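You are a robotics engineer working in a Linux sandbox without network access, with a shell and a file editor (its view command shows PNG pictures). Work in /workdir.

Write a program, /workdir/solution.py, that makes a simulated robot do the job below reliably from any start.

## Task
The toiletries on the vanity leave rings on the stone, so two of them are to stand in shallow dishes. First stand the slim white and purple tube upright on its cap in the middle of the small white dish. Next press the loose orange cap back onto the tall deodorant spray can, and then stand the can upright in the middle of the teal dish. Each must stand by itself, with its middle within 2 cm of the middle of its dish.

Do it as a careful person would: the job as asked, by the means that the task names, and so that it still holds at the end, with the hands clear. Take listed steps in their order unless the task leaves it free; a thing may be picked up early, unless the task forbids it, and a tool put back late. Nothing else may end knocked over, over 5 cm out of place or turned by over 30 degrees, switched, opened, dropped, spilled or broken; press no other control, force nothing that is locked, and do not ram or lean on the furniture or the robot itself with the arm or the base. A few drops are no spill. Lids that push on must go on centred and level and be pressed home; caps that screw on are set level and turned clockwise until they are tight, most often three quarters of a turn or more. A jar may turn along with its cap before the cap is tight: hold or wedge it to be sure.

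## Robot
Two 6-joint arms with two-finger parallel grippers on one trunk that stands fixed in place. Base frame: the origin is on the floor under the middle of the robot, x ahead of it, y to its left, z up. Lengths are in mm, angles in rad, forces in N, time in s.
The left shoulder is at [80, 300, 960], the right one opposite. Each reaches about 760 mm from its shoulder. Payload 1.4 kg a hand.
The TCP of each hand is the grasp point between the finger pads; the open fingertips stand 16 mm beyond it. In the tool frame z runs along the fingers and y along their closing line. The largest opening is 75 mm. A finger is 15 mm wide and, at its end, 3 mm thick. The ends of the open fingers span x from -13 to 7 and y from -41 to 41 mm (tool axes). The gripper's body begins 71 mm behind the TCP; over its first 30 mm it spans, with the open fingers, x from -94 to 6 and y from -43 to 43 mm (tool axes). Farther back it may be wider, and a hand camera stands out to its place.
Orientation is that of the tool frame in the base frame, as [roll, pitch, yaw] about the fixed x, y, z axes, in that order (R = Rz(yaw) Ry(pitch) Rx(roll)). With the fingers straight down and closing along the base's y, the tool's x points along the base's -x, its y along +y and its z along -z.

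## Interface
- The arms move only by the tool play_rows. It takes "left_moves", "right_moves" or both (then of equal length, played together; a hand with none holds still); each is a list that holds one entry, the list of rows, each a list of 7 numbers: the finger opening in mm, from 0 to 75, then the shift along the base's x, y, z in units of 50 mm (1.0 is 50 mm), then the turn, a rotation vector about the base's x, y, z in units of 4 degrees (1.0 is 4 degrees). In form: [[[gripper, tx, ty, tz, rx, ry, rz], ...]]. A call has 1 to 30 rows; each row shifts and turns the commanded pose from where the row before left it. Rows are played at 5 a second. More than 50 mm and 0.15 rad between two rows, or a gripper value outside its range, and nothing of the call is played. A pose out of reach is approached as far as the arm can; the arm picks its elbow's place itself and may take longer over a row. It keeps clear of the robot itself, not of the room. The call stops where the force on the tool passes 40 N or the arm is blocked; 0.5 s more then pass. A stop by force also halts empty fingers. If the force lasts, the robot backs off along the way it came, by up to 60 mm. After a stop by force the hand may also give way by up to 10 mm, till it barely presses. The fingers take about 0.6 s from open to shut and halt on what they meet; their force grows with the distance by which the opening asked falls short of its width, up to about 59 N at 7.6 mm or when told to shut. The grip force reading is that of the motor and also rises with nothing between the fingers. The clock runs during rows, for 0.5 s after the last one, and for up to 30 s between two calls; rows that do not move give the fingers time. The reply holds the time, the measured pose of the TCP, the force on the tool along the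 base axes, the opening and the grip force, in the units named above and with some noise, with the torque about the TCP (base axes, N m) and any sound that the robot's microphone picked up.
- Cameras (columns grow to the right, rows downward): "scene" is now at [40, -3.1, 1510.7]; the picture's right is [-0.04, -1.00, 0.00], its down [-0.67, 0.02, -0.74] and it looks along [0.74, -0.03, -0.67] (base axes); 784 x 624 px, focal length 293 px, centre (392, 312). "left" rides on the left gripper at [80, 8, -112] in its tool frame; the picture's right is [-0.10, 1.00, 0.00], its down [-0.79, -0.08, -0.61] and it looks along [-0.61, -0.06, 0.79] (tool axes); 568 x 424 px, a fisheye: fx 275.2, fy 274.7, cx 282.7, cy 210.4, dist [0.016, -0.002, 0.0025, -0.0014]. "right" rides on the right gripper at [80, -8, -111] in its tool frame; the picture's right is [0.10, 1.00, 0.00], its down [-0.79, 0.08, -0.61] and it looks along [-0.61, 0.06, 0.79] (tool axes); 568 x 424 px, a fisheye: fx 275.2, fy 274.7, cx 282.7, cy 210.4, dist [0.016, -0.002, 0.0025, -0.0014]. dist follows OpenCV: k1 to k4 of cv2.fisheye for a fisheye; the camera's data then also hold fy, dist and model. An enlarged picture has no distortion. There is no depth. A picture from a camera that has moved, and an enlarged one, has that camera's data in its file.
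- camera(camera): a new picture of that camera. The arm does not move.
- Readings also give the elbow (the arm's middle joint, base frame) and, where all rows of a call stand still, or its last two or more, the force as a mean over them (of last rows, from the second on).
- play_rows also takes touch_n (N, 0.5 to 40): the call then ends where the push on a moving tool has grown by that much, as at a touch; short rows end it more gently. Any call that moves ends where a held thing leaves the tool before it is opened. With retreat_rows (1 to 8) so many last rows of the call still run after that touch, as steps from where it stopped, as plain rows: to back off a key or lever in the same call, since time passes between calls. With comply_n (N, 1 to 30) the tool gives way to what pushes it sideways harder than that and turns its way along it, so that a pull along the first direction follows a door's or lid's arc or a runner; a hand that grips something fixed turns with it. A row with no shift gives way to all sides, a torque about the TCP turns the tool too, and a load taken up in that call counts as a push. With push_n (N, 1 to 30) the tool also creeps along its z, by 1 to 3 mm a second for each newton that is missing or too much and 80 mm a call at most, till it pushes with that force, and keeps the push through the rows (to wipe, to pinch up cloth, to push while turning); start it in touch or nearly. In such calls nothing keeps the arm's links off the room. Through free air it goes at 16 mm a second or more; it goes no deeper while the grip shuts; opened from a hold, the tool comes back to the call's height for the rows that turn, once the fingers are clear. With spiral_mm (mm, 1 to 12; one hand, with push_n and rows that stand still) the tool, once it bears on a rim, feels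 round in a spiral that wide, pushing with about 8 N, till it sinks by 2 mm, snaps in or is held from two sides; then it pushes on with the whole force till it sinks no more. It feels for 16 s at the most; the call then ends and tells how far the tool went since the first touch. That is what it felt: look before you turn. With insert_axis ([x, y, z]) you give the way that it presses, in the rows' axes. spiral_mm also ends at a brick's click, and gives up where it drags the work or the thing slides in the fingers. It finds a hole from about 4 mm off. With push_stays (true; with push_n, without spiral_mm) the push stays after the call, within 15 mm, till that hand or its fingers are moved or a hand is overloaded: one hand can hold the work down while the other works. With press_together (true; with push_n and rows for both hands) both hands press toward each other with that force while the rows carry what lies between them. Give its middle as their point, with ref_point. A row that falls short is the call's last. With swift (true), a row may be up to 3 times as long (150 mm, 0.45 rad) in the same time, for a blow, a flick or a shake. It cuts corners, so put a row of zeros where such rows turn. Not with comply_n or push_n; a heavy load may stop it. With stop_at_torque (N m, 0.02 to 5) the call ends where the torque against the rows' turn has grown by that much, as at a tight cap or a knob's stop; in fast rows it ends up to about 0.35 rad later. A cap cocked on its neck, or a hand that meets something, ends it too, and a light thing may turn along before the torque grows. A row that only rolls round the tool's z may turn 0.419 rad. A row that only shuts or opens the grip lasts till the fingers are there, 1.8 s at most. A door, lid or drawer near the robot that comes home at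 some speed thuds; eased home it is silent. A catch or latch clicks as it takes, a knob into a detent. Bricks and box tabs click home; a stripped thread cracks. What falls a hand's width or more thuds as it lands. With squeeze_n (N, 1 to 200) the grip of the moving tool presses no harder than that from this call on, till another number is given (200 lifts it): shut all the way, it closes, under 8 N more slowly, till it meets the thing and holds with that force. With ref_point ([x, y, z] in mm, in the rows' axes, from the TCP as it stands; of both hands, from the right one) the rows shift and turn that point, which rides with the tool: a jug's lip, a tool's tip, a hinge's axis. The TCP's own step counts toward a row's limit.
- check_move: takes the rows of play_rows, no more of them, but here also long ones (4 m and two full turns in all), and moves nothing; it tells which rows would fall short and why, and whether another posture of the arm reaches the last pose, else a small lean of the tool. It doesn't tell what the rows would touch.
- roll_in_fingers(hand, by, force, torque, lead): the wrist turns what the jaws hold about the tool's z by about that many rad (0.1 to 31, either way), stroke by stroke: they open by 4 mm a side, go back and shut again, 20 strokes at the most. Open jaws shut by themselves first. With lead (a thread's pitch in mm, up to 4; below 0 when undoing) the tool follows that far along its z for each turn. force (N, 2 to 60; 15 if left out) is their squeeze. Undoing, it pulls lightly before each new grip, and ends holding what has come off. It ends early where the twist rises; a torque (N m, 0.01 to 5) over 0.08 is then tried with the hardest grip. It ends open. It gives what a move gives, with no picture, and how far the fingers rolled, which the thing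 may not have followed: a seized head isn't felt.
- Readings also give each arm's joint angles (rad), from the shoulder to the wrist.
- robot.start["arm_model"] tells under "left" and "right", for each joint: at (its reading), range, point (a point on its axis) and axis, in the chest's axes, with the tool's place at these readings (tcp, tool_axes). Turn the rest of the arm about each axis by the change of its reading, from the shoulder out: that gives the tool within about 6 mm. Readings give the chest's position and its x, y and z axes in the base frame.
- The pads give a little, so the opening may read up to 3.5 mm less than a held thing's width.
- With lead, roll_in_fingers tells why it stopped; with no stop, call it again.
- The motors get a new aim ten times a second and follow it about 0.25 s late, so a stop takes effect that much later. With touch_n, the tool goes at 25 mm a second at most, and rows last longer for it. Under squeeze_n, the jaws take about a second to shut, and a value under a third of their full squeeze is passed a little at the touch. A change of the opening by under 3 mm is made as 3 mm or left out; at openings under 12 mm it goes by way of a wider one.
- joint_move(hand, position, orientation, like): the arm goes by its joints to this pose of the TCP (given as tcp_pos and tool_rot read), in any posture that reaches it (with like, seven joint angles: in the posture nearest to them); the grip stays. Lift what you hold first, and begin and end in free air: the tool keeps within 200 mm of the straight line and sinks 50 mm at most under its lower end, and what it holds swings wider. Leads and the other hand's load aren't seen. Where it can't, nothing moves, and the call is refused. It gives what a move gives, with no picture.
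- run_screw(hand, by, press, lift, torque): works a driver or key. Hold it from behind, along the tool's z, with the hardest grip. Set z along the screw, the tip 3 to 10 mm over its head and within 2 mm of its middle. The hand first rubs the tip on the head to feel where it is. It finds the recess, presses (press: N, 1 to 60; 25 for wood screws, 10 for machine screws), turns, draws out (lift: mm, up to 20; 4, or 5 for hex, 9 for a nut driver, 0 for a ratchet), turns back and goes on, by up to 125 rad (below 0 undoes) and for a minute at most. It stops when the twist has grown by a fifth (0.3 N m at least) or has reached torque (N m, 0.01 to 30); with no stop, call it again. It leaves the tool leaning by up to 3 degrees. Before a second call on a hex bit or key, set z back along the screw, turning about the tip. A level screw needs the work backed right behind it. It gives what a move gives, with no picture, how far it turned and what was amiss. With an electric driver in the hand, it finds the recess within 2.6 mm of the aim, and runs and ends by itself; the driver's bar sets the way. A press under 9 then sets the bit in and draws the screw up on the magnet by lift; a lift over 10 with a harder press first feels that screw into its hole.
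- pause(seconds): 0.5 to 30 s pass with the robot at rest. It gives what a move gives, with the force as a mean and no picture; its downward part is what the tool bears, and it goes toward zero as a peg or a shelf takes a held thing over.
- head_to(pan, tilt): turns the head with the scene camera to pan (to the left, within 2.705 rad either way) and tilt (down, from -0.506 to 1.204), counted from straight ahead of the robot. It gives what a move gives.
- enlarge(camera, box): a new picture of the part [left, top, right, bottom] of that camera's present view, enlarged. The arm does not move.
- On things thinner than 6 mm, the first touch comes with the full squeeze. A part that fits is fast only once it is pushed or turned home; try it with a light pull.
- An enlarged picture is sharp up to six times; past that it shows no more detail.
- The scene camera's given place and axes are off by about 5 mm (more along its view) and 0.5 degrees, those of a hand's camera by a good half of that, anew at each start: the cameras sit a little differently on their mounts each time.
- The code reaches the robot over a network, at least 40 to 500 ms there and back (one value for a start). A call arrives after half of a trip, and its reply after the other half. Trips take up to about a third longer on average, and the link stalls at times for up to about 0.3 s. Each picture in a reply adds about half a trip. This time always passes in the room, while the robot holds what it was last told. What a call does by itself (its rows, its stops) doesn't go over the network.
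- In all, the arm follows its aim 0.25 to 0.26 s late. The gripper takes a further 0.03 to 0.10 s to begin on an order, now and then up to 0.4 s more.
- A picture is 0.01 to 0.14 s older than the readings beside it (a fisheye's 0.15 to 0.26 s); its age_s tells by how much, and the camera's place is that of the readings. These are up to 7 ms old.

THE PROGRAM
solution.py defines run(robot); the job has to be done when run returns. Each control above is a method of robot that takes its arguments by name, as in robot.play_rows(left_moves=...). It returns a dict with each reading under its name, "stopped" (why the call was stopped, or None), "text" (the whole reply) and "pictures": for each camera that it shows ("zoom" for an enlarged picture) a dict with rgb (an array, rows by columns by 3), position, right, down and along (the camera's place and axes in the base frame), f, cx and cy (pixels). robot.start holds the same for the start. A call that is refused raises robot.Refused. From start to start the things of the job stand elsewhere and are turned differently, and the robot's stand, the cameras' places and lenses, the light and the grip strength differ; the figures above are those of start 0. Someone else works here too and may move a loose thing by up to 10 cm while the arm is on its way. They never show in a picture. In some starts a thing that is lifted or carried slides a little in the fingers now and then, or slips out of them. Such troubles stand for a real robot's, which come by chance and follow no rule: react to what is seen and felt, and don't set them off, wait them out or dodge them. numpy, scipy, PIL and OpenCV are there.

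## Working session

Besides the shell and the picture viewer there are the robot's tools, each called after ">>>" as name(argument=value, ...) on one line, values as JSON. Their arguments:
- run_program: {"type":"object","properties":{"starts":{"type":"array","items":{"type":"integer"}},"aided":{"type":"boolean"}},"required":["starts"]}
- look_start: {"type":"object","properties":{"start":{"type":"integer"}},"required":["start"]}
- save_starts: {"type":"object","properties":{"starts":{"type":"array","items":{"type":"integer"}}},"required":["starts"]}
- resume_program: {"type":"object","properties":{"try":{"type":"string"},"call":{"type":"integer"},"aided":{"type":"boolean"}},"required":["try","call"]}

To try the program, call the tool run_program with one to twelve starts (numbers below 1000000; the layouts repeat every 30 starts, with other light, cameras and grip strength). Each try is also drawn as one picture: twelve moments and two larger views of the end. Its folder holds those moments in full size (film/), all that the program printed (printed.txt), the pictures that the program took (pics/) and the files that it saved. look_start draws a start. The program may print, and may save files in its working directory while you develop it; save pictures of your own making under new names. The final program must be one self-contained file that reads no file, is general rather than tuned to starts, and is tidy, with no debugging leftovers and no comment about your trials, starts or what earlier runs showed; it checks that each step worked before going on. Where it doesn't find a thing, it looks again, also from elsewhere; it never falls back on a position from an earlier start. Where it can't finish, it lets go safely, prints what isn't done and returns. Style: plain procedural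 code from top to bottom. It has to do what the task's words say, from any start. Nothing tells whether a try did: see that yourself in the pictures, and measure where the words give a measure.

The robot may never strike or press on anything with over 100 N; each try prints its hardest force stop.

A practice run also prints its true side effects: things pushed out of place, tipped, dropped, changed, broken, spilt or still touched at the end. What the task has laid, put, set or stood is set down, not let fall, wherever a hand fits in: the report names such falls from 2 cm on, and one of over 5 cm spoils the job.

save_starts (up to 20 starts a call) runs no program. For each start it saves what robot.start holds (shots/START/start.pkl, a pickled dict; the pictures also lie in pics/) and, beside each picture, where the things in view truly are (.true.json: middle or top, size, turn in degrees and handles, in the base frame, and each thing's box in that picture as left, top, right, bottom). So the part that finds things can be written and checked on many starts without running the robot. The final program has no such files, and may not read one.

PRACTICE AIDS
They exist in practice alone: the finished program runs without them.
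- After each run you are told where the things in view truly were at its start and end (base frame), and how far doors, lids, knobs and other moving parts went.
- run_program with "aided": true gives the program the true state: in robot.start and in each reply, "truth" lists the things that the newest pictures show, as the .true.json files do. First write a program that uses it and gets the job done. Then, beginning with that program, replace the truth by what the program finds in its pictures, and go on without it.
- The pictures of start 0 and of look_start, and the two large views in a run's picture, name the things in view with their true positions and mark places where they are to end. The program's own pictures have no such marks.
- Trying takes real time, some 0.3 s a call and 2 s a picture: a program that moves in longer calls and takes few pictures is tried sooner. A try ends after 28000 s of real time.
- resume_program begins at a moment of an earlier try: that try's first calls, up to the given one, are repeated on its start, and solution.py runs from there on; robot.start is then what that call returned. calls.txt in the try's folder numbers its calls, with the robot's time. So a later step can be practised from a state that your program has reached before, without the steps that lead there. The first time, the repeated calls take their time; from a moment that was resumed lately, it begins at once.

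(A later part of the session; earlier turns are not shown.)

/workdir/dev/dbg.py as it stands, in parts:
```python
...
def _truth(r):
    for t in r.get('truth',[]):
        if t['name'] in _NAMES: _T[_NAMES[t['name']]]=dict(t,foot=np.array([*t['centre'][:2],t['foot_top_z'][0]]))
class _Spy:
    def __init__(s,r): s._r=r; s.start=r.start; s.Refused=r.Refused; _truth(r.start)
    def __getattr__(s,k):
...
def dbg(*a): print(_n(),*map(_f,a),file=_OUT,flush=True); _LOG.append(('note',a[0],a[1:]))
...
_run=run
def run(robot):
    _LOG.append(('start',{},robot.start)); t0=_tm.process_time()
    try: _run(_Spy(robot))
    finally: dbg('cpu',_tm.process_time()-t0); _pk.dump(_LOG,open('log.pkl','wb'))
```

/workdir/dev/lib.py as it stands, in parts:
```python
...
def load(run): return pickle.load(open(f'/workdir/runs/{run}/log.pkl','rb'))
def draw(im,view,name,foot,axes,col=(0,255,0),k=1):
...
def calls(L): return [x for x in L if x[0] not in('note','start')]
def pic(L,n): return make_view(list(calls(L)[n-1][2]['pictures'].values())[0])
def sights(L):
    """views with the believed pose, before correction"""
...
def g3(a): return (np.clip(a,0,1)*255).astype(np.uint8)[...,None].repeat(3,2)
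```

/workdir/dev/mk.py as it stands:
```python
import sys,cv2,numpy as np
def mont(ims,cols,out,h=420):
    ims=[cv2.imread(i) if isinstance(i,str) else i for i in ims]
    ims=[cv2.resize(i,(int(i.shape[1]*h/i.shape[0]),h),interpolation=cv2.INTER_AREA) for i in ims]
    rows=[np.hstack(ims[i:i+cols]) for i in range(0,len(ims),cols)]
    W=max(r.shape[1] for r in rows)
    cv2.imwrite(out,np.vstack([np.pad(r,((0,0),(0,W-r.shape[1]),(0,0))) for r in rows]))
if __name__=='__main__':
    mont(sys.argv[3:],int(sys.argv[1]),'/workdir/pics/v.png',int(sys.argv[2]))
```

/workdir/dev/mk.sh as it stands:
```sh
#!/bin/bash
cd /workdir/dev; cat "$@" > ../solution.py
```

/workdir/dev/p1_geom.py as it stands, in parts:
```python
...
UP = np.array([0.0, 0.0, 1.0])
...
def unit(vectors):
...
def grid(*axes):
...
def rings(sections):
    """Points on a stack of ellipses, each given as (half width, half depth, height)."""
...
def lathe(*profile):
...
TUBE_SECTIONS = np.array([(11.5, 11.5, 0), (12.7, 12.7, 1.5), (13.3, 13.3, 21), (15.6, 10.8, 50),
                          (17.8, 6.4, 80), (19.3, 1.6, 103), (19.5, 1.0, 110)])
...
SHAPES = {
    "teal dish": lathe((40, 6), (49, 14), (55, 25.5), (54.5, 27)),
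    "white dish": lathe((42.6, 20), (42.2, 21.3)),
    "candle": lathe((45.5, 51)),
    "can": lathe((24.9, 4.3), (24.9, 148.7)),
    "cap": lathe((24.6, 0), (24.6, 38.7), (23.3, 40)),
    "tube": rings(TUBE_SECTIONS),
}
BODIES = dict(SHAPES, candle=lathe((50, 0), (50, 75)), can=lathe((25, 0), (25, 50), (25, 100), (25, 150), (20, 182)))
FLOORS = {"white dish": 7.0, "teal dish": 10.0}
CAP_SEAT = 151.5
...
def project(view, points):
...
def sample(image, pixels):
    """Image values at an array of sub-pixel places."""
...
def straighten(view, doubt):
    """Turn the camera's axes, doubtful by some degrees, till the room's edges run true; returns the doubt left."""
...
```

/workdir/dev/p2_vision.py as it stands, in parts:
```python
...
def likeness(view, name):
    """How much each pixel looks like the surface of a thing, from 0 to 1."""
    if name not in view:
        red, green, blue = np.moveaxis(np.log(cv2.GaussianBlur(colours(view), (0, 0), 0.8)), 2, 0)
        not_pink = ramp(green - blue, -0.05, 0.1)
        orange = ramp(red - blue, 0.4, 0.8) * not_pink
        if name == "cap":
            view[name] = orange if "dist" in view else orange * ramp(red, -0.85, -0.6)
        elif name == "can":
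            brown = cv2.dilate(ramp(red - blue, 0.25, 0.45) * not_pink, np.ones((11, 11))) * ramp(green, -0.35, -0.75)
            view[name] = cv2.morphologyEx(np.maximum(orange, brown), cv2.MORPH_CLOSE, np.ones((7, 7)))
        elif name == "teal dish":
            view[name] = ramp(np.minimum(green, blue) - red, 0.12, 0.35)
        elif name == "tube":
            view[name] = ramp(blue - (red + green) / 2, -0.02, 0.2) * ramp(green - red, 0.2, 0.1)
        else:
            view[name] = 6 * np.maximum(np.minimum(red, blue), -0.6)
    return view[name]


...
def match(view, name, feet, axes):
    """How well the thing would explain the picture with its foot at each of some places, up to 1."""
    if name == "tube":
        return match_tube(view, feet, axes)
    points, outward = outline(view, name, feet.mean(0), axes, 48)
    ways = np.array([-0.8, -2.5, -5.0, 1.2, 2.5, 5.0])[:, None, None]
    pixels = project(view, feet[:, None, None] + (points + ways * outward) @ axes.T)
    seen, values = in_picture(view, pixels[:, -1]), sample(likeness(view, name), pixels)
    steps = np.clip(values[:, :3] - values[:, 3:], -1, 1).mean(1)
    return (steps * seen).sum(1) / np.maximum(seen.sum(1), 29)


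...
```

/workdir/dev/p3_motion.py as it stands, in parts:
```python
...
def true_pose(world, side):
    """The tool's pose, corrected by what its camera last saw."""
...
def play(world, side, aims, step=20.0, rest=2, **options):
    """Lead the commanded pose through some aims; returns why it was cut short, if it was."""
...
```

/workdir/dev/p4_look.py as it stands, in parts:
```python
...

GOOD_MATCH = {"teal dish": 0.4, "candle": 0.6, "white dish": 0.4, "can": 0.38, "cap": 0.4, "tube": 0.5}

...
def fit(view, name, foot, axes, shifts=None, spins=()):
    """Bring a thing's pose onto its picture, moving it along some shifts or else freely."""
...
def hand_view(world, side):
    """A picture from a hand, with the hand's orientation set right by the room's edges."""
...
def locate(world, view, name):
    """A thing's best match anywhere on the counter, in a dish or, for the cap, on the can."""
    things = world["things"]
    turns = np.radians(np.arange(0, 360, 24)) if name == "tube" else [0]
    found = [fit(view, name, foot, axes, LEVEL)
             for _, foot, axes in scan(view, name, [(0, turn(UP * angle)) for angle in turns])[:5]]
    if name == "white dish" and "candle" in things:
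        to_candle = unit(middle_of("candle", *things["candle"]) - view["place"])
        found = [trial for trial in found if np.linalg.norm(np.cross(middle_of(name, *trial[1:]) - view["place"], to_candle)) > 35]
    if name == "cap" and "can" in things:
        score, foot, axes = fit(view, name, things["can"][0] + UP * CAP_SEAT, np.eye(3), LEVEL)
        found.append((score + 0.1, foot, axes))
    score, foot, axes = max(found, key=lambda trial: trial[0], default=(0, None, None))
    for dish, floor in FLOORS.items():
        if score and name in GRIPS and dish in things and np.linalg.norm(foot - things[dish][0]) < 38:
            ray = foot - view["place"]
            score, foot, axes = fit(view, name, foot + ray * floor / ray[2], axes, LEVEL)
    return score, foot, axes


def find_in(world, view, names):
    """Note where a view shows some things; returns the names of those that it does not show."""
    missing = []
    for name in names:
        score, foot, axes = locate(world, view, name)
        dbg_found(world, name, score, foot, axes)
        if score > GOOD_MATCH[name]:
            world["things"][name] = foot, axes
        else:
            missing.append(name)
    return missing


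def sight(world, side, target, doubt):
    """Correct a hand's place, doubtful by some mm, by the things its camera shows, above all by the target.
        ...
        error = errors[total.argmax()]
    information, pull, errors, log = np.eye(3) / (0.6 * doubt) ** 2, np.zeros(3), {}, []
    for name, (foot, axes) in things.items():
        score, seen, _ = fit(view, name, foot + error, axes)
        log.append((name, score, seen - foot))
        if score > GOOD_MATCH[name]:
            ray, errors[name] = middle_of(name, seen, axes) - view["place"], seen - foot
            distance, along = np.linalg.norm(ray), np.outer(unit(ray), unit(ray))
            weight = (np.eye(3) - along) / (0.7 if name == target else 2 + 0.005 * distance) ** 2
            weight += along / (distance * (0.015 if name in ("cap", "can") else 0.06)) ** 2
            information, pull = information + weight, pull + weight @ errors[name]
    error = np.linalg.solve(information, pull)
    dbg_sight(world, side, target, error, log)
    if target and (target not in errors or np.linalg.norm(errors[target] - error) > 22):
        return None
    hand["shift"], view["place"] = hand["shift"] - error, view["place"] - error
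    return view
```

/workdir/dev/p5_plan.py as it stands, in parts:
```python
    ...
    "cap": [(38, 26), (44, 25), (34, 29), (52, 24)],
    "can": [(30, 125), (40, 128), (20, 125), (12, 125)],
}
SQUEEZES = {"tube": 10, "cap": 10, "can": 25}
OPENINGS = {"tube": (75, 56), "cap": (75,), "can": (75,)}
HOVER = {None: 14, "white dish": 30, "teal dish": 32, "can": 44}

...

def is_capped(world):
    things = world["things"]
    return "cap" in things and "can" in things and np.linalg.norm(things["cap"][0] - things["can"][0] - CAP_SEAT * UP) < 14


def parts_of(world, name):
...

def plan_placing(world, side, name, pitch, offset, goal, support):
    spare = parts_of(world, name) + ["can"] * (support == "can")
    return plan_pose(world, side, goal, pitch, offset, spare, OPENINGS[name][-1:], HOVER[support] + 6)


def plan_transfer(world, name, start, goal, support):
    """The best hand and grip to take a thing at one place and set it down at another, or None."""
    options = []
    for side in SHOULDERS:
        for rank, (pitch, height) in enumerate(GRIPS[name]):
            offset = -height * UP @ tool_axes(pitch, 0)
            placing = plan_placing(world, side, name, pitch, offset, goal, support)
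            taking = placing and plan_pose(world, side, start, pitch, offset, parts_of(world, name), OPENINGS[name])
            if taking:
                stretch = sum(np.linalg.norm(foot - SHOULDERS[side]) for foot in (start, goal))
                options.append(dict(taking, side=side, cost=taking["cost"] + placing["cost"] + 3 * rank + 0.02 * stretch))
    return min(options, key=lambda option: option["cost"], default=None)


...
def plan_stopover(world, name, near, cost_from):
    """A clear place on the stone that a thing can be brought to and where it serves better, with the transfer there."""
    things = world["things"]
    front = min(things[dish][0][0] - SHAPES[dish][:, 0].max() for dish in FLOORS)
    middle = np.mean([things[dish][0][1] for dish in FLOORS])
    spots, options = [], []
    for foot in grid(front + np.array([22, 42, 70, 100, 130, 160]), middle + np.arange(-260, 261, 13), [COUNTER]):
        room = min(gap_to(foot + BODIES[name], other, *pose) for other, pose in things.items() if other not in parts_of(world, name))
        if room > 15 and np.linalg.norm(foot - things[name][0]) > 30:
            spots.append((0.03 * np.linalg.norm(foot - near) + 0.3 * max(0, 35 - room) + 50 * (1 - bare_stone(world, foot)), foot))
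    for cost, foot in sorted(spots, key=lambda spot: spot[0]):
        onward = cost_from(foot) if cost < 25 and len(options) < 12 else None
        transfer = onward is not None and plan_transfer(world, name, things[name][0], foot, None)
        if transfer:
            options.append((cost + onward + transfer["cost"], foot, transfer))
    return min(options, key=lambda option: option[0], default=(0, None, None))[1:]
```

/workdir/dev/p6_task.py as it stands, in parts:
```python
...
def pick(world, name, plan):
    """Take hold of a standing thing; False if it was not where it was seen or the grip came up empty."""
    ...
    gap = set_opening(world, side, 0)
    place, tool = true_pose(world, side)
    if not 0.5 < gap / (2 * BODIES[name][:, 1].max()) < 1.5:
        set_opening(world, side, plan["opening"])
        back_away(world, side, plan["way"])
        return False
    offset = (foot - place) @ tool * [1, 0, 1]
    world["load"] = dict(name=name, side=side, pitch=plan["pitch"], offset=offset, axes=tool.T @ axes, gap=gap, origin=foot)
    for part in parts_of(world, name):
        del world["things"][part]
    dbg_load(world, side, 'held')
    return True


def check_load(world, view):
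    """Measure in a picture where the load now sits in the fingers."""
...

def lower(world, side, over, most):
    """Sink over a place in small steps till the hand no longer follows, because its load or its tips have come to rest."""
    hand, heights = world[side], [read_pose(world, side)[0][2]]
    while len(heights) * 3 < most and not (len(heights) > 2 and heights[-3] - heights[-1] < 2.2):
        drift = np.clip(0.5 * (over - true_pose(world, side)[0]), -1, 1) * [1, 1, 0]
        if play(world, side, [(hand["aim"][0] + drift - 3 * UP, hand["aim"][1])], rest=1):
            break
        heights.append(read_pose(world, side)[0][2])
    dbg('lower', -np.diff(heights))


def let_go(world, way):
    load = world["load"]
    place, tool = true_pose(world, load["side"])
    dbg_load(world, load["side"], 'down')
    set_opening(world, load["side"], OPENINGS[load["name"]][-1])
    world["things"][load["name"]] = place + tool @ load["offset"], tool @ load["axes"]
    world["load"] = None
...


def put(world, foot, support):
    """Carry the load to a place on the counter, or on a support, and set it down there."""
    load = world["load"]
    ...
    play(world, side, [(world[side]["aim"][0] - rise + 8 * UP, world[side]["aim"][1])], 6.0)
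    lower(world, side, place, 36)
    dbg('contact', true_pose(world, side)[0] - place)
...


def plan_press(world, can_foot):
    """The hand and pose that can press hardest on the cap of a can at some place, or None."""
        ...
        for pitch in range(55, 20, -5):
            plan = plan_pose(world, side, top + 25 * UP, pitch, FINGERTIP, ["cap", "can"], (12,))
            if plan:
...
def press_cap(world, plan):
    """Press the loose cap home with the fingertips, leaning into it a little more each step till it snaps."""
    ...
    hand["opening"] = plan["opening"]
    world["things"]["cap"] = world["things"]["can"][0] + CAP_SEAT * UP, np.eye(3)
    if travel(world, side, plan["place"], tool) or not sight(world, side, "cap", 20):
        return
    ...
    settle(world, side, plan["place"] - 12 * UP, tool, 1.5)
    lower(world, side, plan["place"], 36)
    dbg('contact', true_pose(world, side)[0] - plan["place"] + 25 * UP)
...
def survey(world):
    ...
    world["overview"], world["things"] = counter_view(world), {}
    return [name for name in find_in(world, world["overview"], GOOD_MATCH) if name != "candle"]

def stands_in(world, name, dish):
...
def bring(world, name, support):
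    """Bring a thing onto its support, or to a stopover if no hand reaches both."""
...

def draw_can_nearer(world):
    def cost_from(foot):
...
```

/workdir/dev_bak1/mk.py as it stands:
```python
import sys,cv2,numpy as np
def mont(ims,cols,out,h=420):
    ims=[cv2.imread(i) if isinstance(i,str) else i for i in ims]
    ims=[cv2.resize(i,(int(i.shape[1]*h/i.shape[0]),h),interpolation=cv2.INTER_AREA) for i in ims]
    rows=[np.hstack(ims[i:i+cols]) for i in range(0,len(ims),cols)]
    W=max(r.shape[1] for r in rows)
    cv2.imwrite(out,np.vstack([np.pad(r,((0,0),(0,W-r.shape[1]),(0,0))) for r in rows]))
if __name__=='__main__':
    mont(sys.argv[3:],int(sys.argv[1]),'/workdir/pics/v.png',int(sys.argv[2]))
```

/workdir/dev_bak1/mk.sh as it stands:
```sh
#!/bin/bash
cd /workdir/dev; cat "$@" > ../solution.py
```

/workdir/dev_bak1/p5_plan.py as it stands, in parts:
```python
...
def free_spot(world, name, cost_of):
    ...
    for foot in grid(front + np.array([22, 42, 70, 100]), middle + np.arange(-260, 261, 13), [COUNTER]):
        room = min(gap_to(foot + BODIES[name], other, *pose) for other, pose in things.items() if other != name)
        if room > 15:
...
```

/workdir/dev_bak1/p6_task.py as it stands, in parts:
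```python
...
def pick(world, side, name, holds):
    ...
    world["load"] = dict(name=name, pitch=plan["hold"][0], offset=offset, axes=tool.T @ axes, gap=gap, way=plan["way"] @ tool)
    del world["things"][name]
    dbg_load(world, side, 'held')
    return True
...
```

>>> run_program(starts=[5,0,25], aided=true)

```text
start 5: the program ran to its end; ended at 162 s after 82 calls; force stops 0; side effects: none; picture: runs/014_start5/film.png
truly, at the start (base frame, mm): night serum middle [567.0, 80.0, 950.0], turned 133.0 degrees; shell dish middle [470.0, 20.0, 906.0], turned 0.0 degrees; deodorant spray middle [453.0, -217.0, 986.0], turned 46.0 degrees; ring dish middle [480.0, -110.0, 908.0], turned 0.0 degrees; deodorant cap middle [550.0, 210.0, 914.0], turned 0.0 degrees; top vanity drawer middle [593.0, -9.0, 765.0], slid to 0.0 (shut 0.0, open 390.0); jar candle middle [660.0, 48.0, 932.0], turned 0.0 degrees
truly, at the end (base frame, mm): night serum middle [471.0, 19.0, 957.0], turned 123.0 degrees; shell dish middle [470.0, 20.0, 906.0], turned 0.0 degrees; deodorant spray middle [454.0, -217.0, 986.0], turned 46.0 degrees; ring dish middle [480.0, -110.0, 908.0], turned 0.0 degrees; deodorant cap middle [454.0, -217.0, 1066.0], turned -47.0 degrees
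truly, parts that move: top vanity drawer slides from 0 (shut) to 390 (open) mm: 0 at the start, 0 to 0 on the way, 0 at the end; hand soap pump slides from 0 (shut) to 14 (open) mm: -0 at the start, -0 to -0 on the way, -0 at the end; rose hand wash pump slides from 0 (shut) to 14 (open) mm: -0 at the start, -0 to -0 on the way, -0 at the end; left sink cold tap turns from 0 (shut) to 80 (open) degrees: 0 at the start, 0 to 0 on the way, 0 at the end; middle vanity drawer slides from 0 (shut) to 390 (open) mm: 0 at the start, 0 to 0 on the way, 0 at the end; dental tape lid turns from 0 (shut) to 120 (open) degrees: -0 at the start, -0 to -0 on the way, -0 at the end
missing ['cap']

start 0: the program ran to its end; ended at 240 s after 115 calls; force stops 0; side effects: none; picture: runs/014_start0/film.png
truly, at the start (base frame, mm): night serum middle [547.0, 158.0, 950.0], turned 121.0 degrees; shell dish middle [520.0, 70.0, 906.0], turned 0.0 degrees; deodorant spray middle [639.0, -30.0, 986.0], turned 165.0 degrees; ring dish middle [530.0, -60.0, 908.0], turned 0.0 degrees; deodorant cap middle [600.0, 260.0, 914.0], turned 0.0 degrees; jar candle middle [710.0, 98.0, 932.0], turned 0.0 degrees; top vanity drawer middle [643.0, 41.0, 765.0], slid to 0.0 (shut 0.0, open 390.0); hand soap middle [812.0, 305.0, 971.0], turned -50.0 degrees
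truly, at the end (base frame, mm): night serum middle [520.0, 69.0, 957.0], turned 76.0 degrees; shell dish middle [520.0, 70.0, 906.0], turned 0.0 degrees; deodorant spray middle [499.0, -175.0, 986.0], turned 155.0 degrees; ring dish middle [530.0, -60.0, 908.0], turned -1.0 degrees; deodorant cap middle [499.0, -175.0, 1066.0], turned -39.0 degrees
truly, parts that move: top vanity drawer slides from 0 (shut) to 390 (open) mm: 0 at the start, 0 to 0 on the way, 0 at the end; dental tape lid turns from 0 (shut) to 120 (open) degrees: -0 at the start, -0 to -0 on the way, -0 at the end; hand soap pump slides from 0 (shut) to 14 (open) mm: -0 at the start, -0 to -0 on the way, -0 at the end; rose hand wash pump slides from 0 (shut) to 14 (open) mm: -0 at the start, -0 to -0 on the way, -0 at the end; middle vanity drawer slides from 0 (shut) to 390 (open) mm: 0 at the start, 0 to 0 on the way, 0 at the end; left sink cold tap turns from 0 (shut) to 80 (open) degrees: 0 at the start, 0 to 0 on the way, 0 at the end
missing ['cap']

start 25: the program ran to its end; ended at 128 s after 61 calls; force stops 0; side effects: none; picture: runs/014_start25/film.png
truly, at the start (base frame, mm): night serum middle [417.0, 167.0, 950.0], turned -66.0 degrees; shell dish middle [420.0, 20.0, 906.0], turned 0.0 degrees; deodorant spray middle [596.0, -182.0, 986.0], turned -67.0 degrees; ring dish middle [430.0, -110.0, 908.0], turned 0.0 degrees; deodorant cap middle [500.0, 210.0, 914.0], turned 0.0 degrees; top vanity drawer middle [543.0, -9.0, 765.0], slid to 0.0 (shut 0.0, open 390.0); jar candle middle [610.0, 48.0, 932.0], turned 0.0 degrees; hand soap middle [712.0, 255.0, 971.0], turned -50.0 degrees; hand soap pump middle [706.0, 250.0, 1074.0], slid to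 -0.0 (shut 0.0, open 14.0)
truly, at the end (base frame, mm): night serum middle [418.0, 20.0, 957.0], turned -61.0 degrees; shell dish middle [420.0, 20.0, 906.0], turned 0.0 degrees; deodorant spray middle [596.0, -183.0, 986.0], turned -69.0 degrees; ring dish middle [430.0, -110.0, 908.0], turned 0.0 degrees; deodorant cap middle [596.0, -183.0, 1066.0], turned -37.0 degrees; hand soap pump middle [706.0, 250.0, 1074.0], slid to -0.0 (shut 0.0, open 14.0); hand soap middle [712.0, 255.0, 971.0], turned -50.0 degrees
truly, parts that move: top vanity drawer slides from 0 (shut) to 390 (open) mm: 0 at the start, 0 to 0 on the way, 0 at the end; hand soap pump slides from 0 (shut) to 14 (open) mm: -0 at the start, -0 to -0 on the way, -0 at the end; rose hand wash pump slides from 0 (shut) to 14 (open) mm: -0 at the start, -0 to -0 on the way, -0 at the end; middle vanity drawer slides from 0 (shut) to 390 (open) mm: 0 at the start, 0 to 0 on the way, 0 at the end; left sink cold tap turns from 0 (shut) to 80 (open) degrees: 0 at the start, 0 to 0 on the way, 0 at the end; right sink hot tap turns from 0 (shut) to 80 (open) degrees: 0 at the start, 0 to 0 on the way, 0 at the end
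missing ['cap']
```

```bash
cd /workdir/dev; grep -v "found" ../runs/014_start0/detail.txt | cut -c1-200; for s in 5 0 25; do tail -7 ../runs/014_start$s/detail.txt; done; python - <<'E'
from lib import *
ims=[]
for s in (5,0,25):
    L=load(f'014_start{s}'); v=pic(L,len(calls(L))); ims+=[v['rgb'][:400,200:,::-1],g3(likeness(v,'cap'))[:400,200:]]
mont(ims,2,'../pics/v.png',380)
E
```

```text
7 pick tube left cost 28 room 21 pitch 44 yaw 18 open 75 way 52
9  sight left tube shift [ -2.9 -10.5   2.4] candl 0.96 [-5.7 -0.6  1.1] white 0.80 [ 2.8 -1.1 -1.7] can 0.57 [ 2.  -2.   0.6] cap 0.94 [-0.1  1.7 -0.4] tube 0.78 [ 3.   1.1 -1.5]
12  sight left tube shift [ -2.5 -10.1   2.7] candl 0.76 [-10.6   1.    1.4] white 0.83 [ 3.3 -1.7 -0.6] can 0.55 [-3.6  3.4  0.1] cap 0.93 [ 0.5  2.  -0.8] tube 0.76 [ 3.2  0.7 -1. ]
14  sight left tube shift [ -4.9 -11.1   3. ] candl 0.26 [-17.1  -0.6   0.8] white 0.71 [-0.3 -2.   0.6] can 0.53 [-6.7  2.6 -0.4] cap 0.67 [12.  12.8 -5.6] tube 0.61 [-0.4 -0.4  0.2]
17 load held tube gap 31.50 true [547. 157. 895.] tilt 1 belief-true [ 0.7 -0.8 -0. ]
17 put white dish left cost 0 room 20 pitch 44 yaw -27 open 56 way 52
18 load carried None tube gap 31.50 true [522.  77. 928.] tilt 2 belief-true [-3.2 -5.   1.1]
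19  sight left white dish shift [-0.3 -7.9  1.4] teal  0.71 [ 0.3 -4.2 -0.5] candl 1.00 [-8.   0.7 -0. ] white 0.61 [ 0.9 -0.5 -0.6] can 0.22 [-4.   2.3 -0.6]
19 load seen tube 0.71 [ 0.  0. -1.]
23 load above tube gap 31.50 true [517.  71. 934.] tilt 1 belief-true [ 2.3 -1.9 -1.2] belief-goal [-0.2 -0.1 30.8]
34 lower [ 0.7  2.6  1.9  1.5  2.5  3.4 -0.4  3.4  1.3 -0. ]
34 contact [ 3.6 -2.2 -2.5]
34 load down tube gap 31.50 true [519.  69. 902.] tilt 1 belief-true [ 6.  -3.  -2.5]
39 stopover None
39 can spot [ -24.6 -246.7    0. ]
39 pick can right cost 22 room 55 pitch 30 yaw 25 open 75 way 37
41  sight right can shift [ -0.2 -12.   -6.6] candl 0.83 [-9.2 -3.1  0.6] white 0.08 [-10.3  -9.3  13.3] can 0.86 [ 3.2  1.2 -1. ] cap 0.44 [ 0.  15.6 -5. ] tube 0.65 [ -0.8  20.4 -14.8]
44  sight right can shift [  1.2 -11.7  -8.8] candl 0.93 [-10.7  -4.1  -1.6] can 0.84 [ 3.9  1.4 -0.5] cap 0.54 [-3.5 11.1 -5.7] tube 0.70 [ -2.9  19.1 -16.8]
46  sight right can shift [  1.3 -11.6  -8.6] candl 0.91 [-4.4  6.5 -5.1] can 0.80 [ 2.1  0.5 -0.2] cap 0.85 [-8.2  9.9 -5.1]
51 load held can gap 48.90 true [639. -30. 895.] tilt 0 belief-true [-5.6 -0.1 -0. ]
51 put None right cost 0 room 80 pitch 30 yaw 15 open 75 way 37
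52 load carried None can gap 48.90 true [ 493. -176.  895.] tilt 2 belief-true [-7.  -4.7  0.9]
53  sight right None shift [  3.6 -11.3  -5. ] teal  0.73 [-0.3 -0.9 -0.9] candl 0.94 [-10.9  -9.    1.1] white 0.29 [-15.2 -21.7   9.2] cap 0.39 [ 8.1 24.9 -4.6] tube 0.67 [ 1.4  4.3 -0.9]
53 load seen can 0.79 [ 1.4  0.  -0.4]
55 load above can gap 48.90 true [ 498. -175.  905.] tilt 0 belief-true [-0.7 -2.2  3.6] belief-goal [ 0.3  0.1 13.6]
60 lower [ 2.5  2.9  0.5 -0.1]
60 contact [0.9 0.6 3.1]
60 load down can gap 48.90 true [ 498. -175.  895.] tilt 1 belief-true [ 1.5 -1.1  3.2]
65 stopover [-25.  130.3   0. ]
65 pick cap left cost 23 room 19 pitch 38 yaw -5 open 75 way 46
67  sight left cap shift [-1.9 -7.   3.9] candl 0.98 [-2.4  2.4  0.4] white 0.30 [ 2.4 -6.6 -1.1] cap 0.98 [ 0.4 -0.1 -0.2] tube 0.80 [ 0.1 -1.2  0.5]
70  sight left cap shift [-2.2 -6.2  4. ] candl 0.66 [ 19.6 -18.6  -1.8] white 0.25 [-2.1 26.8  7.4] cap 0.90 [ 0.7  0.  -0.1]
72  sight left cap shift [-2.8 -5.7  3.5] candl 0.20 [ 8.2 -6.1  1.1] cap 0.94 [ 0.5 -0.1  0. ]
75 load held cap gap 44.20 true [600. 258. 895.] tilt 0 belief-true [1.  0.4 0. ]
75 put None left cost 0 room 20 pitch 38 yaw -14 open 75 way 46
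76 load carried None cap gap 44.20 true [497. 199. 904.] tilt 1 belief-true [-0.1  0.7  0.6]
77  sight left None shift [ 0.1 -5.5  3.5] teal  0.49 [ 13.3 -20.2  -0.8] candl 0.00 [ 0.5 -1.2 -0.4] white 0.44 [ 13.5 -21.8  -2.3] can 0.59 [-4.3  9.5 -1.9] tube 0.73 [0.1 1.  0.1]
77 load seen cap 0.88 [ 2.2 -1.5 -0.6]
79 load above cap gap 44.20 true [492. 199. 908.] tilt 1 belief-true [5.2 0.6 0.1] belief-goal [ 0.2 -0.1 13.1]
82 lower [-1.   0.9]
82 contact [ 0.1 -0.4  9. ]
82 load down cap gap 44.20 true [492. 199. 904.] tilt 1 belief-true [5.4 0.1 0. ]
87 pick cap right cost 24 room 19 pitch 38 yaw 48 open 75 way 46
90  sight right cap shift [  6.  -14.4  -8.2] candl 0.24 [-10.7  -2.6   0. ] white 0.28 [-3.2 -1.8  2.3] cap 0.94 [ 0.4  0.6 -0.2] tube 0.82 [ 2.8 -0.7 -0.2]
96  sight right cap shift [  7.9 -15.2  -8.1] candl 0.16 [-15.9  -3.5  -0.6] white 0.54 [-11.4  -3.4   5.2] cap 0.83 [ 1.5  2.1 -0.6] tube 0.78 [ 1.4 -0.6 -0.2]
98  sight right cap shift [  7.3 -16.   -8.3] candl 0.19 [29.9  6.4  1.4] white 0.62 [16.8 -0.1 -0.8] cap 0.98 [ 0.6  0.9 -0.1] tube 0.78 [-2.5 -1.9 -0.1]
101 load held cap gap 46.00 true [482. 190. 895.] tilt 0 belief-true [ 2.  -1.9  0. ]
101 put can right cost 0 room 136 pitch 38 yaw 15 open 75 way 46
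103 load carried None cap gap 46.00 true [ 494. -166. 1090.] tilt 0 belief-true [ 6.8 -5.6 -3.6]
104  sight right can shift [ -6.  -11.7  -0.5] teal  0.79 [-9.4 -3.5  3.5] candl 0.84 [-13.9 -11.4   6.5] white 0.37 [-18.6 -18.8  19.6] can 0.51 [ 3.7  0.6 -3.5] tube 0.68 [-2.1  9.9 -2.1]
104 load seen cap 0.92 [ 2.2 -0.2 -0.2]
106 load above cap gap 46.00 true [ 503. -173. 1087.] tilt 1 belief-true [-3.5 -1.8  3.4] belief-goal [-0.6 -0.6 43.9]
110 lower [2.4 0.2 0.1]
110 contact [1.7 0.3 4.3]
110 load down cap gap 48.60 true [ 505. -173. 1047.] tilt 1 belief-true [-2.7 -0.8  3.8]
115 cpu 45.21
82   found teal dish 0.88 [ 490.2 -113.   895. ] [0. 0. 0.] 0
82   found candle 0.83 [670.5  46.8 895. ] [0.2 1.8 0. ] 0
82   found white dish 0.58 [479.4  19.8 895. ] [-0.8  2.8  0. ] 0
82   found can 0.45 [ 503.4 -244.7  895. ] [ 39.1 -24.7   0. ] 0
82   found cap 0.36 [ 621.4 -315.1  895. ] [ 157.1  -95.1 -152. ] 0
82   found tube 0.78 [481.3  19.3 902. ] [0.1 3.3 0. ] 0
82 cpu 31.92
115   found teal dish 0.87 [530.1 -67.8 895. ] [0. 0. 0.] 0
115   found candle 0.93 [709.3  89.7 895. ] [-0.8 -0.5  0. ] 0
115   found white dish 0.48 [522.2  61.6 895. ] [ 2.1 -0.6  0. ] 0
115   found can 0.45 [ 534.6 -197.2  895. ] [ 35.5 -14.5   0. ] 0
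115   found cap 0.38 [ 522.6 -190.5 1046.5] [23.5 -7.7 -0.5] 0
115   found tube 0.76 [521.4  60.5 902. ] [ 1.3 -0.7  0. ] 0
115 cpu 45.21
61   found teal dish 0.92 [ 430.2 -108.8  895. ] [0. 0. 0.] 0
61   found candle 0.91 [610.5  49.7 895. ] [0.3 0.5 0. ] 0
61   found white dish 0.57 [421.2  21.9 895. ] [1.  0.7 0. ] 0
61   found can 0.55 [ 638.3 -195.3  895. ] [ 42.2 -13.5   0. ] 0
61   found cap 0.38 [ 805.4 -260.7  895. ] [ 209.2  -78.9 -152. ] 0
61   found tube 0.67 [418.8  22.7 902. ] [0.7 1.6 0. ] 0
61 cpu 18.24
```

View /workdir/pics/v.png

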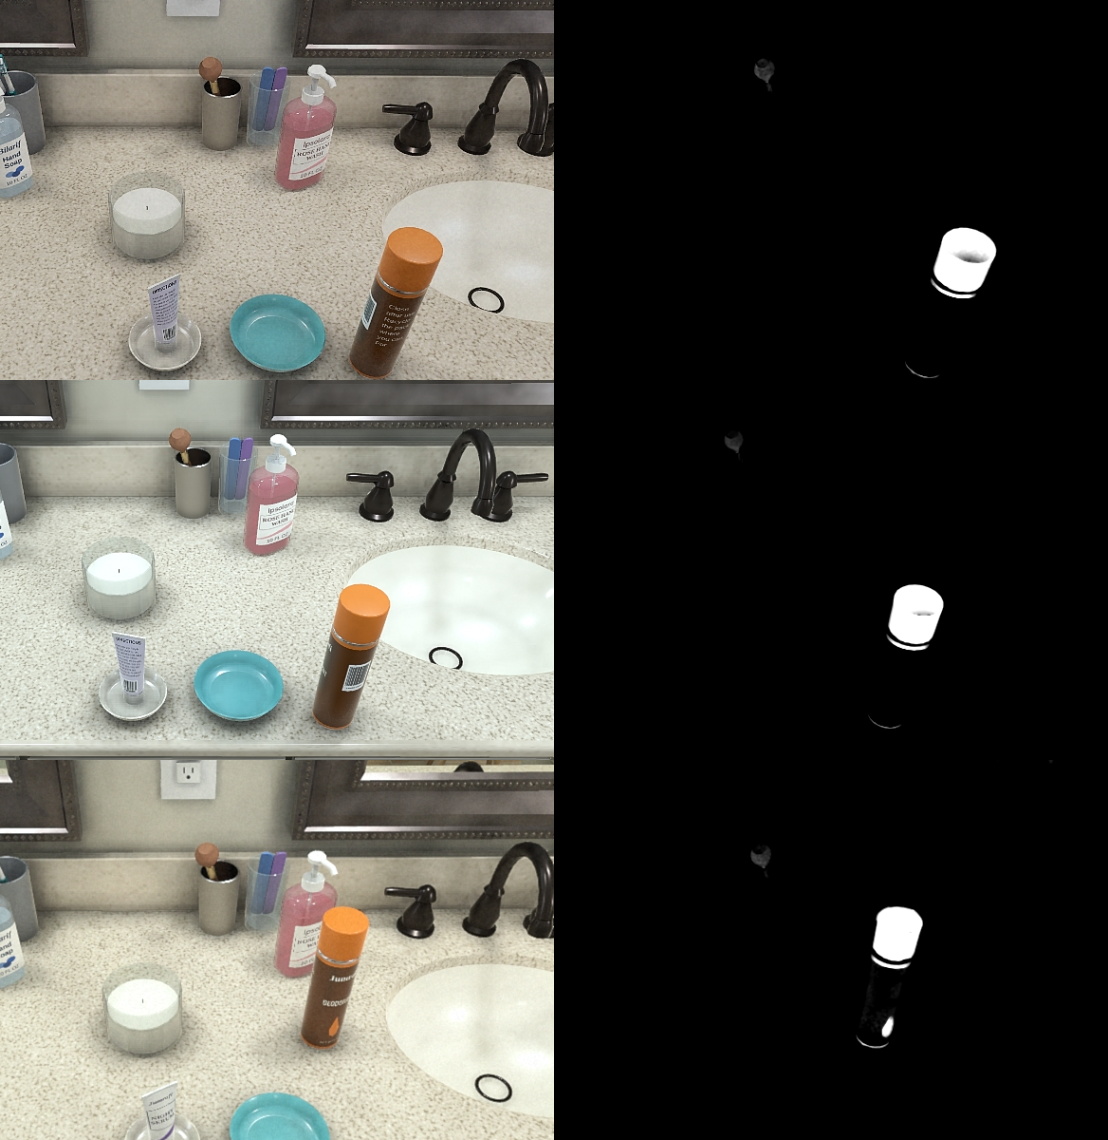

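```bash
cd /workdir/dev; for s in 5 25; do grep -A8 "put can" ../runs/014_start$s/detail.txt | cut -c1-200; grep -E "lower|contact" ../runs/014_start$s/detail.txt | tr '\n' ';'; echo; done; cat > v5.py <<'E'
from lib import *
import lib
ims=[]; tgt=sys.argv[1]; held=sys.argv[2]
for run in sys.argv[3:]:
  L=load(run)
  for n,w,side,target,T in sights(L):
    if str(target)!=tgt or str((w['load'] or {}).get('name'))!=held: continue
    v=sight(w,side,target,20) or hand_view(w,side)
    im=cv2.resize(v['rgb'][:,:,::-1],None,fx=2,fy=2,interpolation=cv2.INTER_CUBIC)
    for k,(f,A) in w['things'].items(): draw(im,v,k,f,A,k=2)
    if w['load']:
        P,R=true_pose(w,side); check_load(w,v); l=w['load']; draw(im,v,l['name'],P+R@l['offset'],R@l['axes'],(255,0,0),k=2)
    ims.append(im[:620,200:940][::-1,::-1])
mont(ims,3,'../pics/v.png',540)
E
python v5.py can cap 014_start5 014_start0 014_start25
```

```text
66 put can right cost 0 room 136 pitch 38 yaw 11 open 75 way 46
68 load carried None cap gap 44.10 true [ 461. -228. 1092.] tilt 2 belief-true [-3.8  7.8 -2.6]
69  sight right can shift [-2.3 -5.7 16.8] candl 0.85 [-13.  -16.1   7. ] white 0.32 [-11.8 -18.6  14.1] can 0.43 [ 0.2  0.2 -0.2] tube 0.77 [-3.3 -3.   1.1]
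69 load seen cap 0.82 [ 0.8 -0.6 -0.3]
72 load above cap gap 44.10 true [ 455. -217. 1086.] tilt 2 belief-true [-1.1 -3.6  4.5] belief-goal [-1.2  0.  44. ]
77 lower [1.9 2.4 0.3 0.1]
77 contact [1.7 0.1 3.9]
77 load down cap gap 47.70 true [ 456. -216. 1047.] tilt 1 belief-true [ 1.4 -4.4  3.4]
82   found teal dish 0.88 [ 490.2 -113.   895. ] [0. 0. 0.] 0
27 lower [1.9 2.7 0.9 0.7];27 contact [ 0.7 -0.4  7.4];50 lower [0.8 0.3];50 contact [ 0.5 -0.2 10.4];77 lower [1.9 2.4 0.3 0.1];77 contact [1.7 0.1 3.9];
47 put can right cost 0 room 136 pitch 34 yaw 12 open 75 way 42
49 load carried None cap gap 46.10 true [ 591. -181. 1092.] tilt 2 belief-true [ 6.6 -2.1 -6.6]
50  sight right can shift [-1.3 -1.9  1.3] candl 0.90 [-5.7 -8.1  5.2] can 0.40 [ 0.5  0.1 -0.5]
50 load seen cap 0.81 [-4.9  0.9  2.4]
52 load above cap gap 46.10 true [ 593. -181. 1086.] tilt 2 belief-true [ 4.2 -1.4  3.5] belief-goal [-0.7  0.5 43. ]
56 lower [ 1.8  1.8 -0.1]
56 contact [0.8 0.1 3.1]
56 load down cap gap 49.00 true [ 595. -182. 1046.] tilt 3 belief-true [ 4.1 -0.7  3.6]
61   found teal dish 0.92 [ 430.2 -108.8  895. ] [0. 0. 0.] 0
29 lower [5.  1.9 1.8 4.6 1.4];29 contact [ 2.9 -1.1 -2. ];56 lower [ 1.8  1.8 -0.1];56 contact [0.8 0.1 3.1];
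```

View /workdir/pics/v.png

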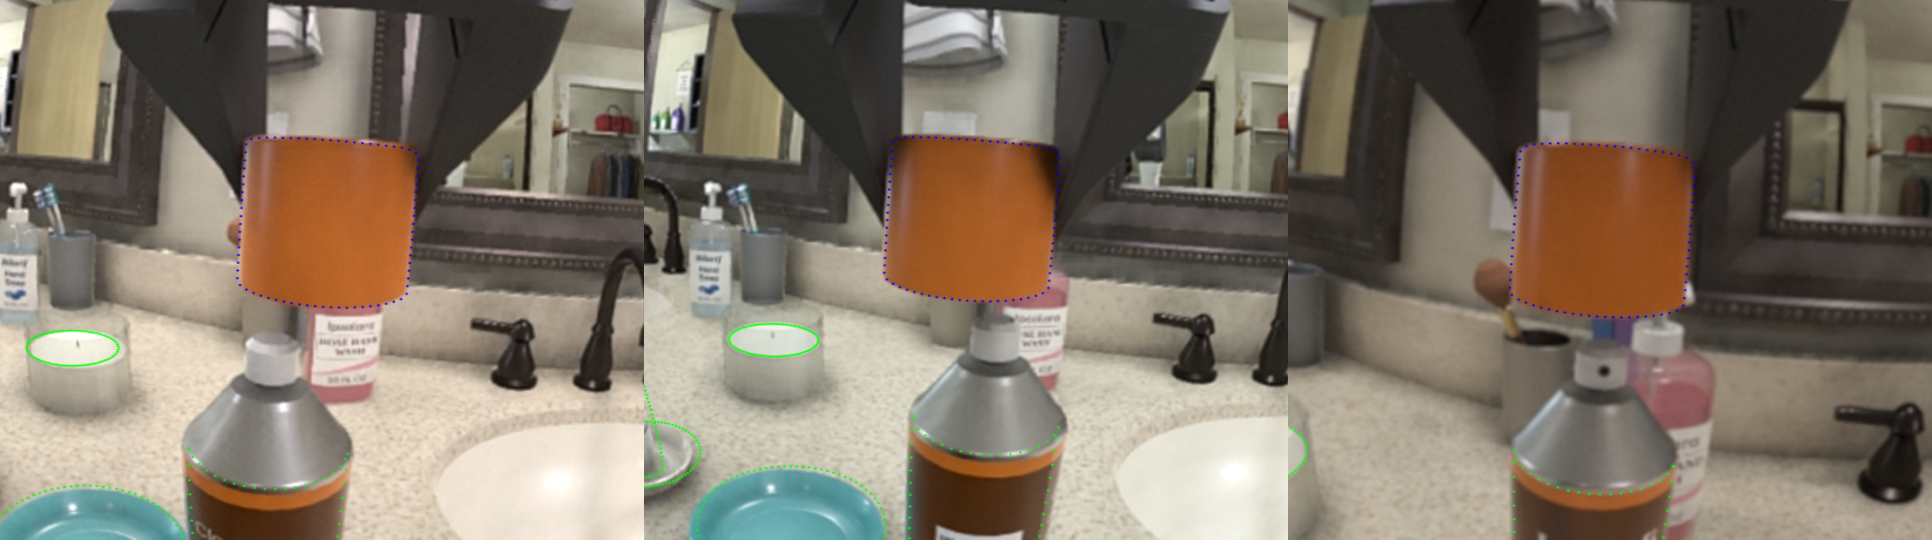

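```bash
cd /workdir/dev; python - <<'E'
from lib import *
L=load('012_start5'); v=pic(L,4); straighten(v,4.5)
f=np.array([453,-217,1047.]); st=np.arange(-28,29,4.); feet=f+grid(st,st,st); f=feet[match(v,'cap',feet,np.eye(3)).argmax()]
s,f,A=fit(v,'cap',f,np.eye(3)); print(s,f)
d=unit((v['place']-f)*[1,1,0]); z=np.arange(-14,4,1.); px=project(v,f+24.9*d+z[:,None]*UP)
for a,b in zip(z+152,sample(v['rgb'],px)): print(a,b,end='; ')
E
python - <<'E'
s=open('p1_geom.py').read()
s=s.replace('''    "tube": rings(TUBE_SECTIONS),
}''','''    "capped can": lathe((24.6, 151.5), (24.6, 190.2), (23.3, 191.5)),
    "tube": rings(TUBE_SECTIONS),
}''')
s=s.replace('''BODIES = dict(SHAPES, candle=lathe((50, 0), (50, 75)), can=lathe((25, 0), (25, 50), (25, 100), (25, 150), (20, 182)))''',
'''BODIES = {**SHAPES, "candle": lathe((50, 0), (50, 75)), "can": lathe((25, 0), (25, 50), (25, 100), (25, 150), (20, 182)),
          "capped can": lathe((25, 0), (25, 50), (25, 100), (25, 150), (25, 191.5))}''')
open('p1_geom.py','w').write(s)
s=open('p2_vision.py').read()
s=s.replace('if name == "cap":\n            view','if name in ("cap", "capped can"):\n            view').replace('np.maximum(seen.sum(1), 29)','np.maximum(seen.sum(1), 19)')
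open('p2_vision.py','w').write(s)
s=open('p4_look.py').read()
a=s.index('    if name == "cap" and "can" in things:'); b=s.index('    score, foot, axes = max(found')
s=s[:a]+s[b:]
s=s.replace('''A thing's best match anywhere on the counter, in a dish or, for the cap, on the can.''','''A thing's best match anywhere on the counter or in a dish.''')
s=s.replace('''        score, foot, axes = locate(world, view, name)
        dbg_found''','''        if name == "can" and "capped can" in world["things"]:
            continue
        score, foot, axes = locate(world, view, name)
        if name == "cap":
            fitted = locate(world, view, "capped can")
            if fitted[0] > max(score, GOOD_MATCH["capped can"]):
                name, (score, foot, axes) = "capped can", fitted
        dbg_found''')
s=s.replace('"can": 0.38, "cap": 0.4,','"cap": 0.4, "capped can": 0.4, "can": 0.38,')
s=s.replace('(0.7 if name == target else 2 + 0.005 * distance)','(0.7 if name == target else 3 + 0.01 * distance)')
s=s.replace('(0.015 if name in ("cap", "can") else 0.06)','(0.06 if name != target or name not in ("cap", "can", "capped can") else 0.01)')
open('p4_look.py','w').write(s)
s=open('p5_plan.py').read()
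a=s.index('def is_capped('); b=s.index('def plan_placing(')
s=s[:a]+s[b:]
s=s.replace('spare = parts_of(world, name) + ["can"] * (support == "can")','spare = [name, "can"] if support == "can" else [name]')
s=s.replace('parts_of(world, name), OPENINGS','[name], OPENINGS').replace('if other not in parts_of(world, name))','if other != name)')
s=s.replace('''    "can": [(30, 125), (40, 128), (20, 125), (12, 125)],
''','''    "can": [(30, 125), (40, 128), (20, 125), (12, 125)],
    "capped can": [(30, 130), (40, 130), (20, 130), (12, 130)],
''').replace('"can": 25}','"can": 25, "capped can": 25}').replace('"can": (75,)}','"can": (75,), "capped can": (75,)}').replace('HOVER = {None: 14,','HOVER = {None: 20,')
open('p5_plan.py','w').write(s)
s=open('p6_task.py').read()
s=s.replace('''    for part in parts_of(world, name):
        del world["things"][part]
''','''    del world["things"][name]
''')
a=s.index('def lower('); b=s.index('def let_go(')
s=s[:a]+'''def lower(world, side, place):
    """Sink towards a place in small steps till the hand no longer follows, because its load or its tips have come to rest."""
    hand, heights = world[side], [true_pose(world, side)[0][2]]
    for _ in range(16):
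        drift = np.clip(0.5 * (place - true_pose(world, side)[0]), -1, 1) * [1, 1, 0]
        if play(world, side, [(hand["aim"][0] + drift - 3 * UP, hand["aim"][1])], rest=1):
            break
        heights.append(true_pose(world, side)[0][2])
        steps = 2 if heights[-1] < place[2] + 3 else 4
        if len(heights) > steps and heights[-1 - steps] - heights[-1] < 1.6:
            break
    dbg('lower', -np.diff(heights))


'''+s[b:]
s=s.replace('lower(world, side, place, 36)','lower(world, side, place)').replace('lower(world, side, plan["place"], 36)','lower(world, side, plan["place"] - 25 * UP)')
s=s.replace('''["cap", "can"], (12,))''','''["can", "capped can"], (12,))''')
s=s.replace('''    world["things"]["cap"] = world["things"]["can"][0] + CAP_SEAT * UP, np.eye(3)
''','').replace('sight(world, side, "cap", ','sight(world, side, "capped can", ')
s=s.replace('find_in(world, world["overview"], GOOD_MATCH)','find_in(world, world["overview"], ("teal dish", "candle", "white dish", "cap", "can", "tube"))')
a=s.index('def draw_can_nearer('); b=s.index('def run(')
s=s[:a]+'''def draw_nearer(world, name):
    def cost_from(foot):
        return (plan_press(world, foot) or {}).get("cost")
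    goal, transfer = plan_stopover(world, name, world["things"]["teal dish"][0] - [60, 0, 0], cost_from)
    dbg('can spot', goal - world["things"]["white dish"][0] if transfer else None)
    if not transfer:
        return False
    return put(world, goal, None) if pick(world, name, transfer) else True


def next_step(world):
    things = world["things"]
    if not stands_in(world, "tube", "white dish"):
        return bring(world, "tube", "white dish")
    if "capped can" not in things:
        world["snapped"] = False
        done = bring(world, "cap", "can") if plan_press(world, things["can"][0]) else False
        return draw_nearer(world, "can") if done is False else done
    if not world["snapped"]:
        plan = plan_press(world, things["capped can"][0])
        if not plan or world["presses"] == 1:
            world["presses"] += 1
            return draw_nearer(world, "capped can")
        press_cap(world, plan)
        return True
    if not stands_in(world, "capped can", "teal dish"):
        return bring(world, "capped can", "teal dish")
    return "done"


'''+s[b:]
open('p6_task.py','w').write(s)
s=open('dbg.py').read()
s=s.replace("foot=np.array([*t['centre'][:2],t['foot_top_z'][0]]))\n","foot=np.array([*t['centre'][:2],t['foot_top_z'][0]]))\n    if 'can' in _T: _T['capped can']=_T['can']\n")
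open('dbg.py','w').write(s)
E
```

```text
0.8470343748728434 [ 470.2 -226.  1041.1]
138.0 [73 39 13]; 139.0 [72 38 13]; 140.0 [71 38 13]; 141.0 [74 39 13]; 142.0 [88 43  9]; 143.0 [157  89  37]; 144.0 [171  91  31]; 145.0 [171  92  30]; 146.0 [172  92  31]; 147.0 [169  92  35]; 148.0 [144  93  58]; 149.0 [102  86  73]; 150.0 [128 119 112]; 151.0 [121 105  96]; 152.0 [127  86  61]; 153.0 [152  83  38]; 154.0 [163  86  34]; 155.0 [167  89  34]; 
```

```bash
cd /workdir/dev; ./mk.sh p[1-6]_*.py dbg.py; cat > sm.sh <<'E'
#!/bin/bash
# compact summary of runs: sm.sh PREFIX
for d in /workdir/runs/$1_start*; do echo "== $(basename $d) $(cat $d/printed.txt | tr '\n' ' ' | cut -c1-150)"; grep -E "pick|!!|press|spot|stopover|after stop|carried [^N]|contact|slip|cpu" $d/detail.txt | sed -E 's/ cost [0-9]+//; s/ open [0-9]+ way [0-9]+//; s/ +/ /g' | cut -c1-130 | tr '\n' ';'; echo; done
E
chmod +x sm.sh
```

```text
(no output)
```

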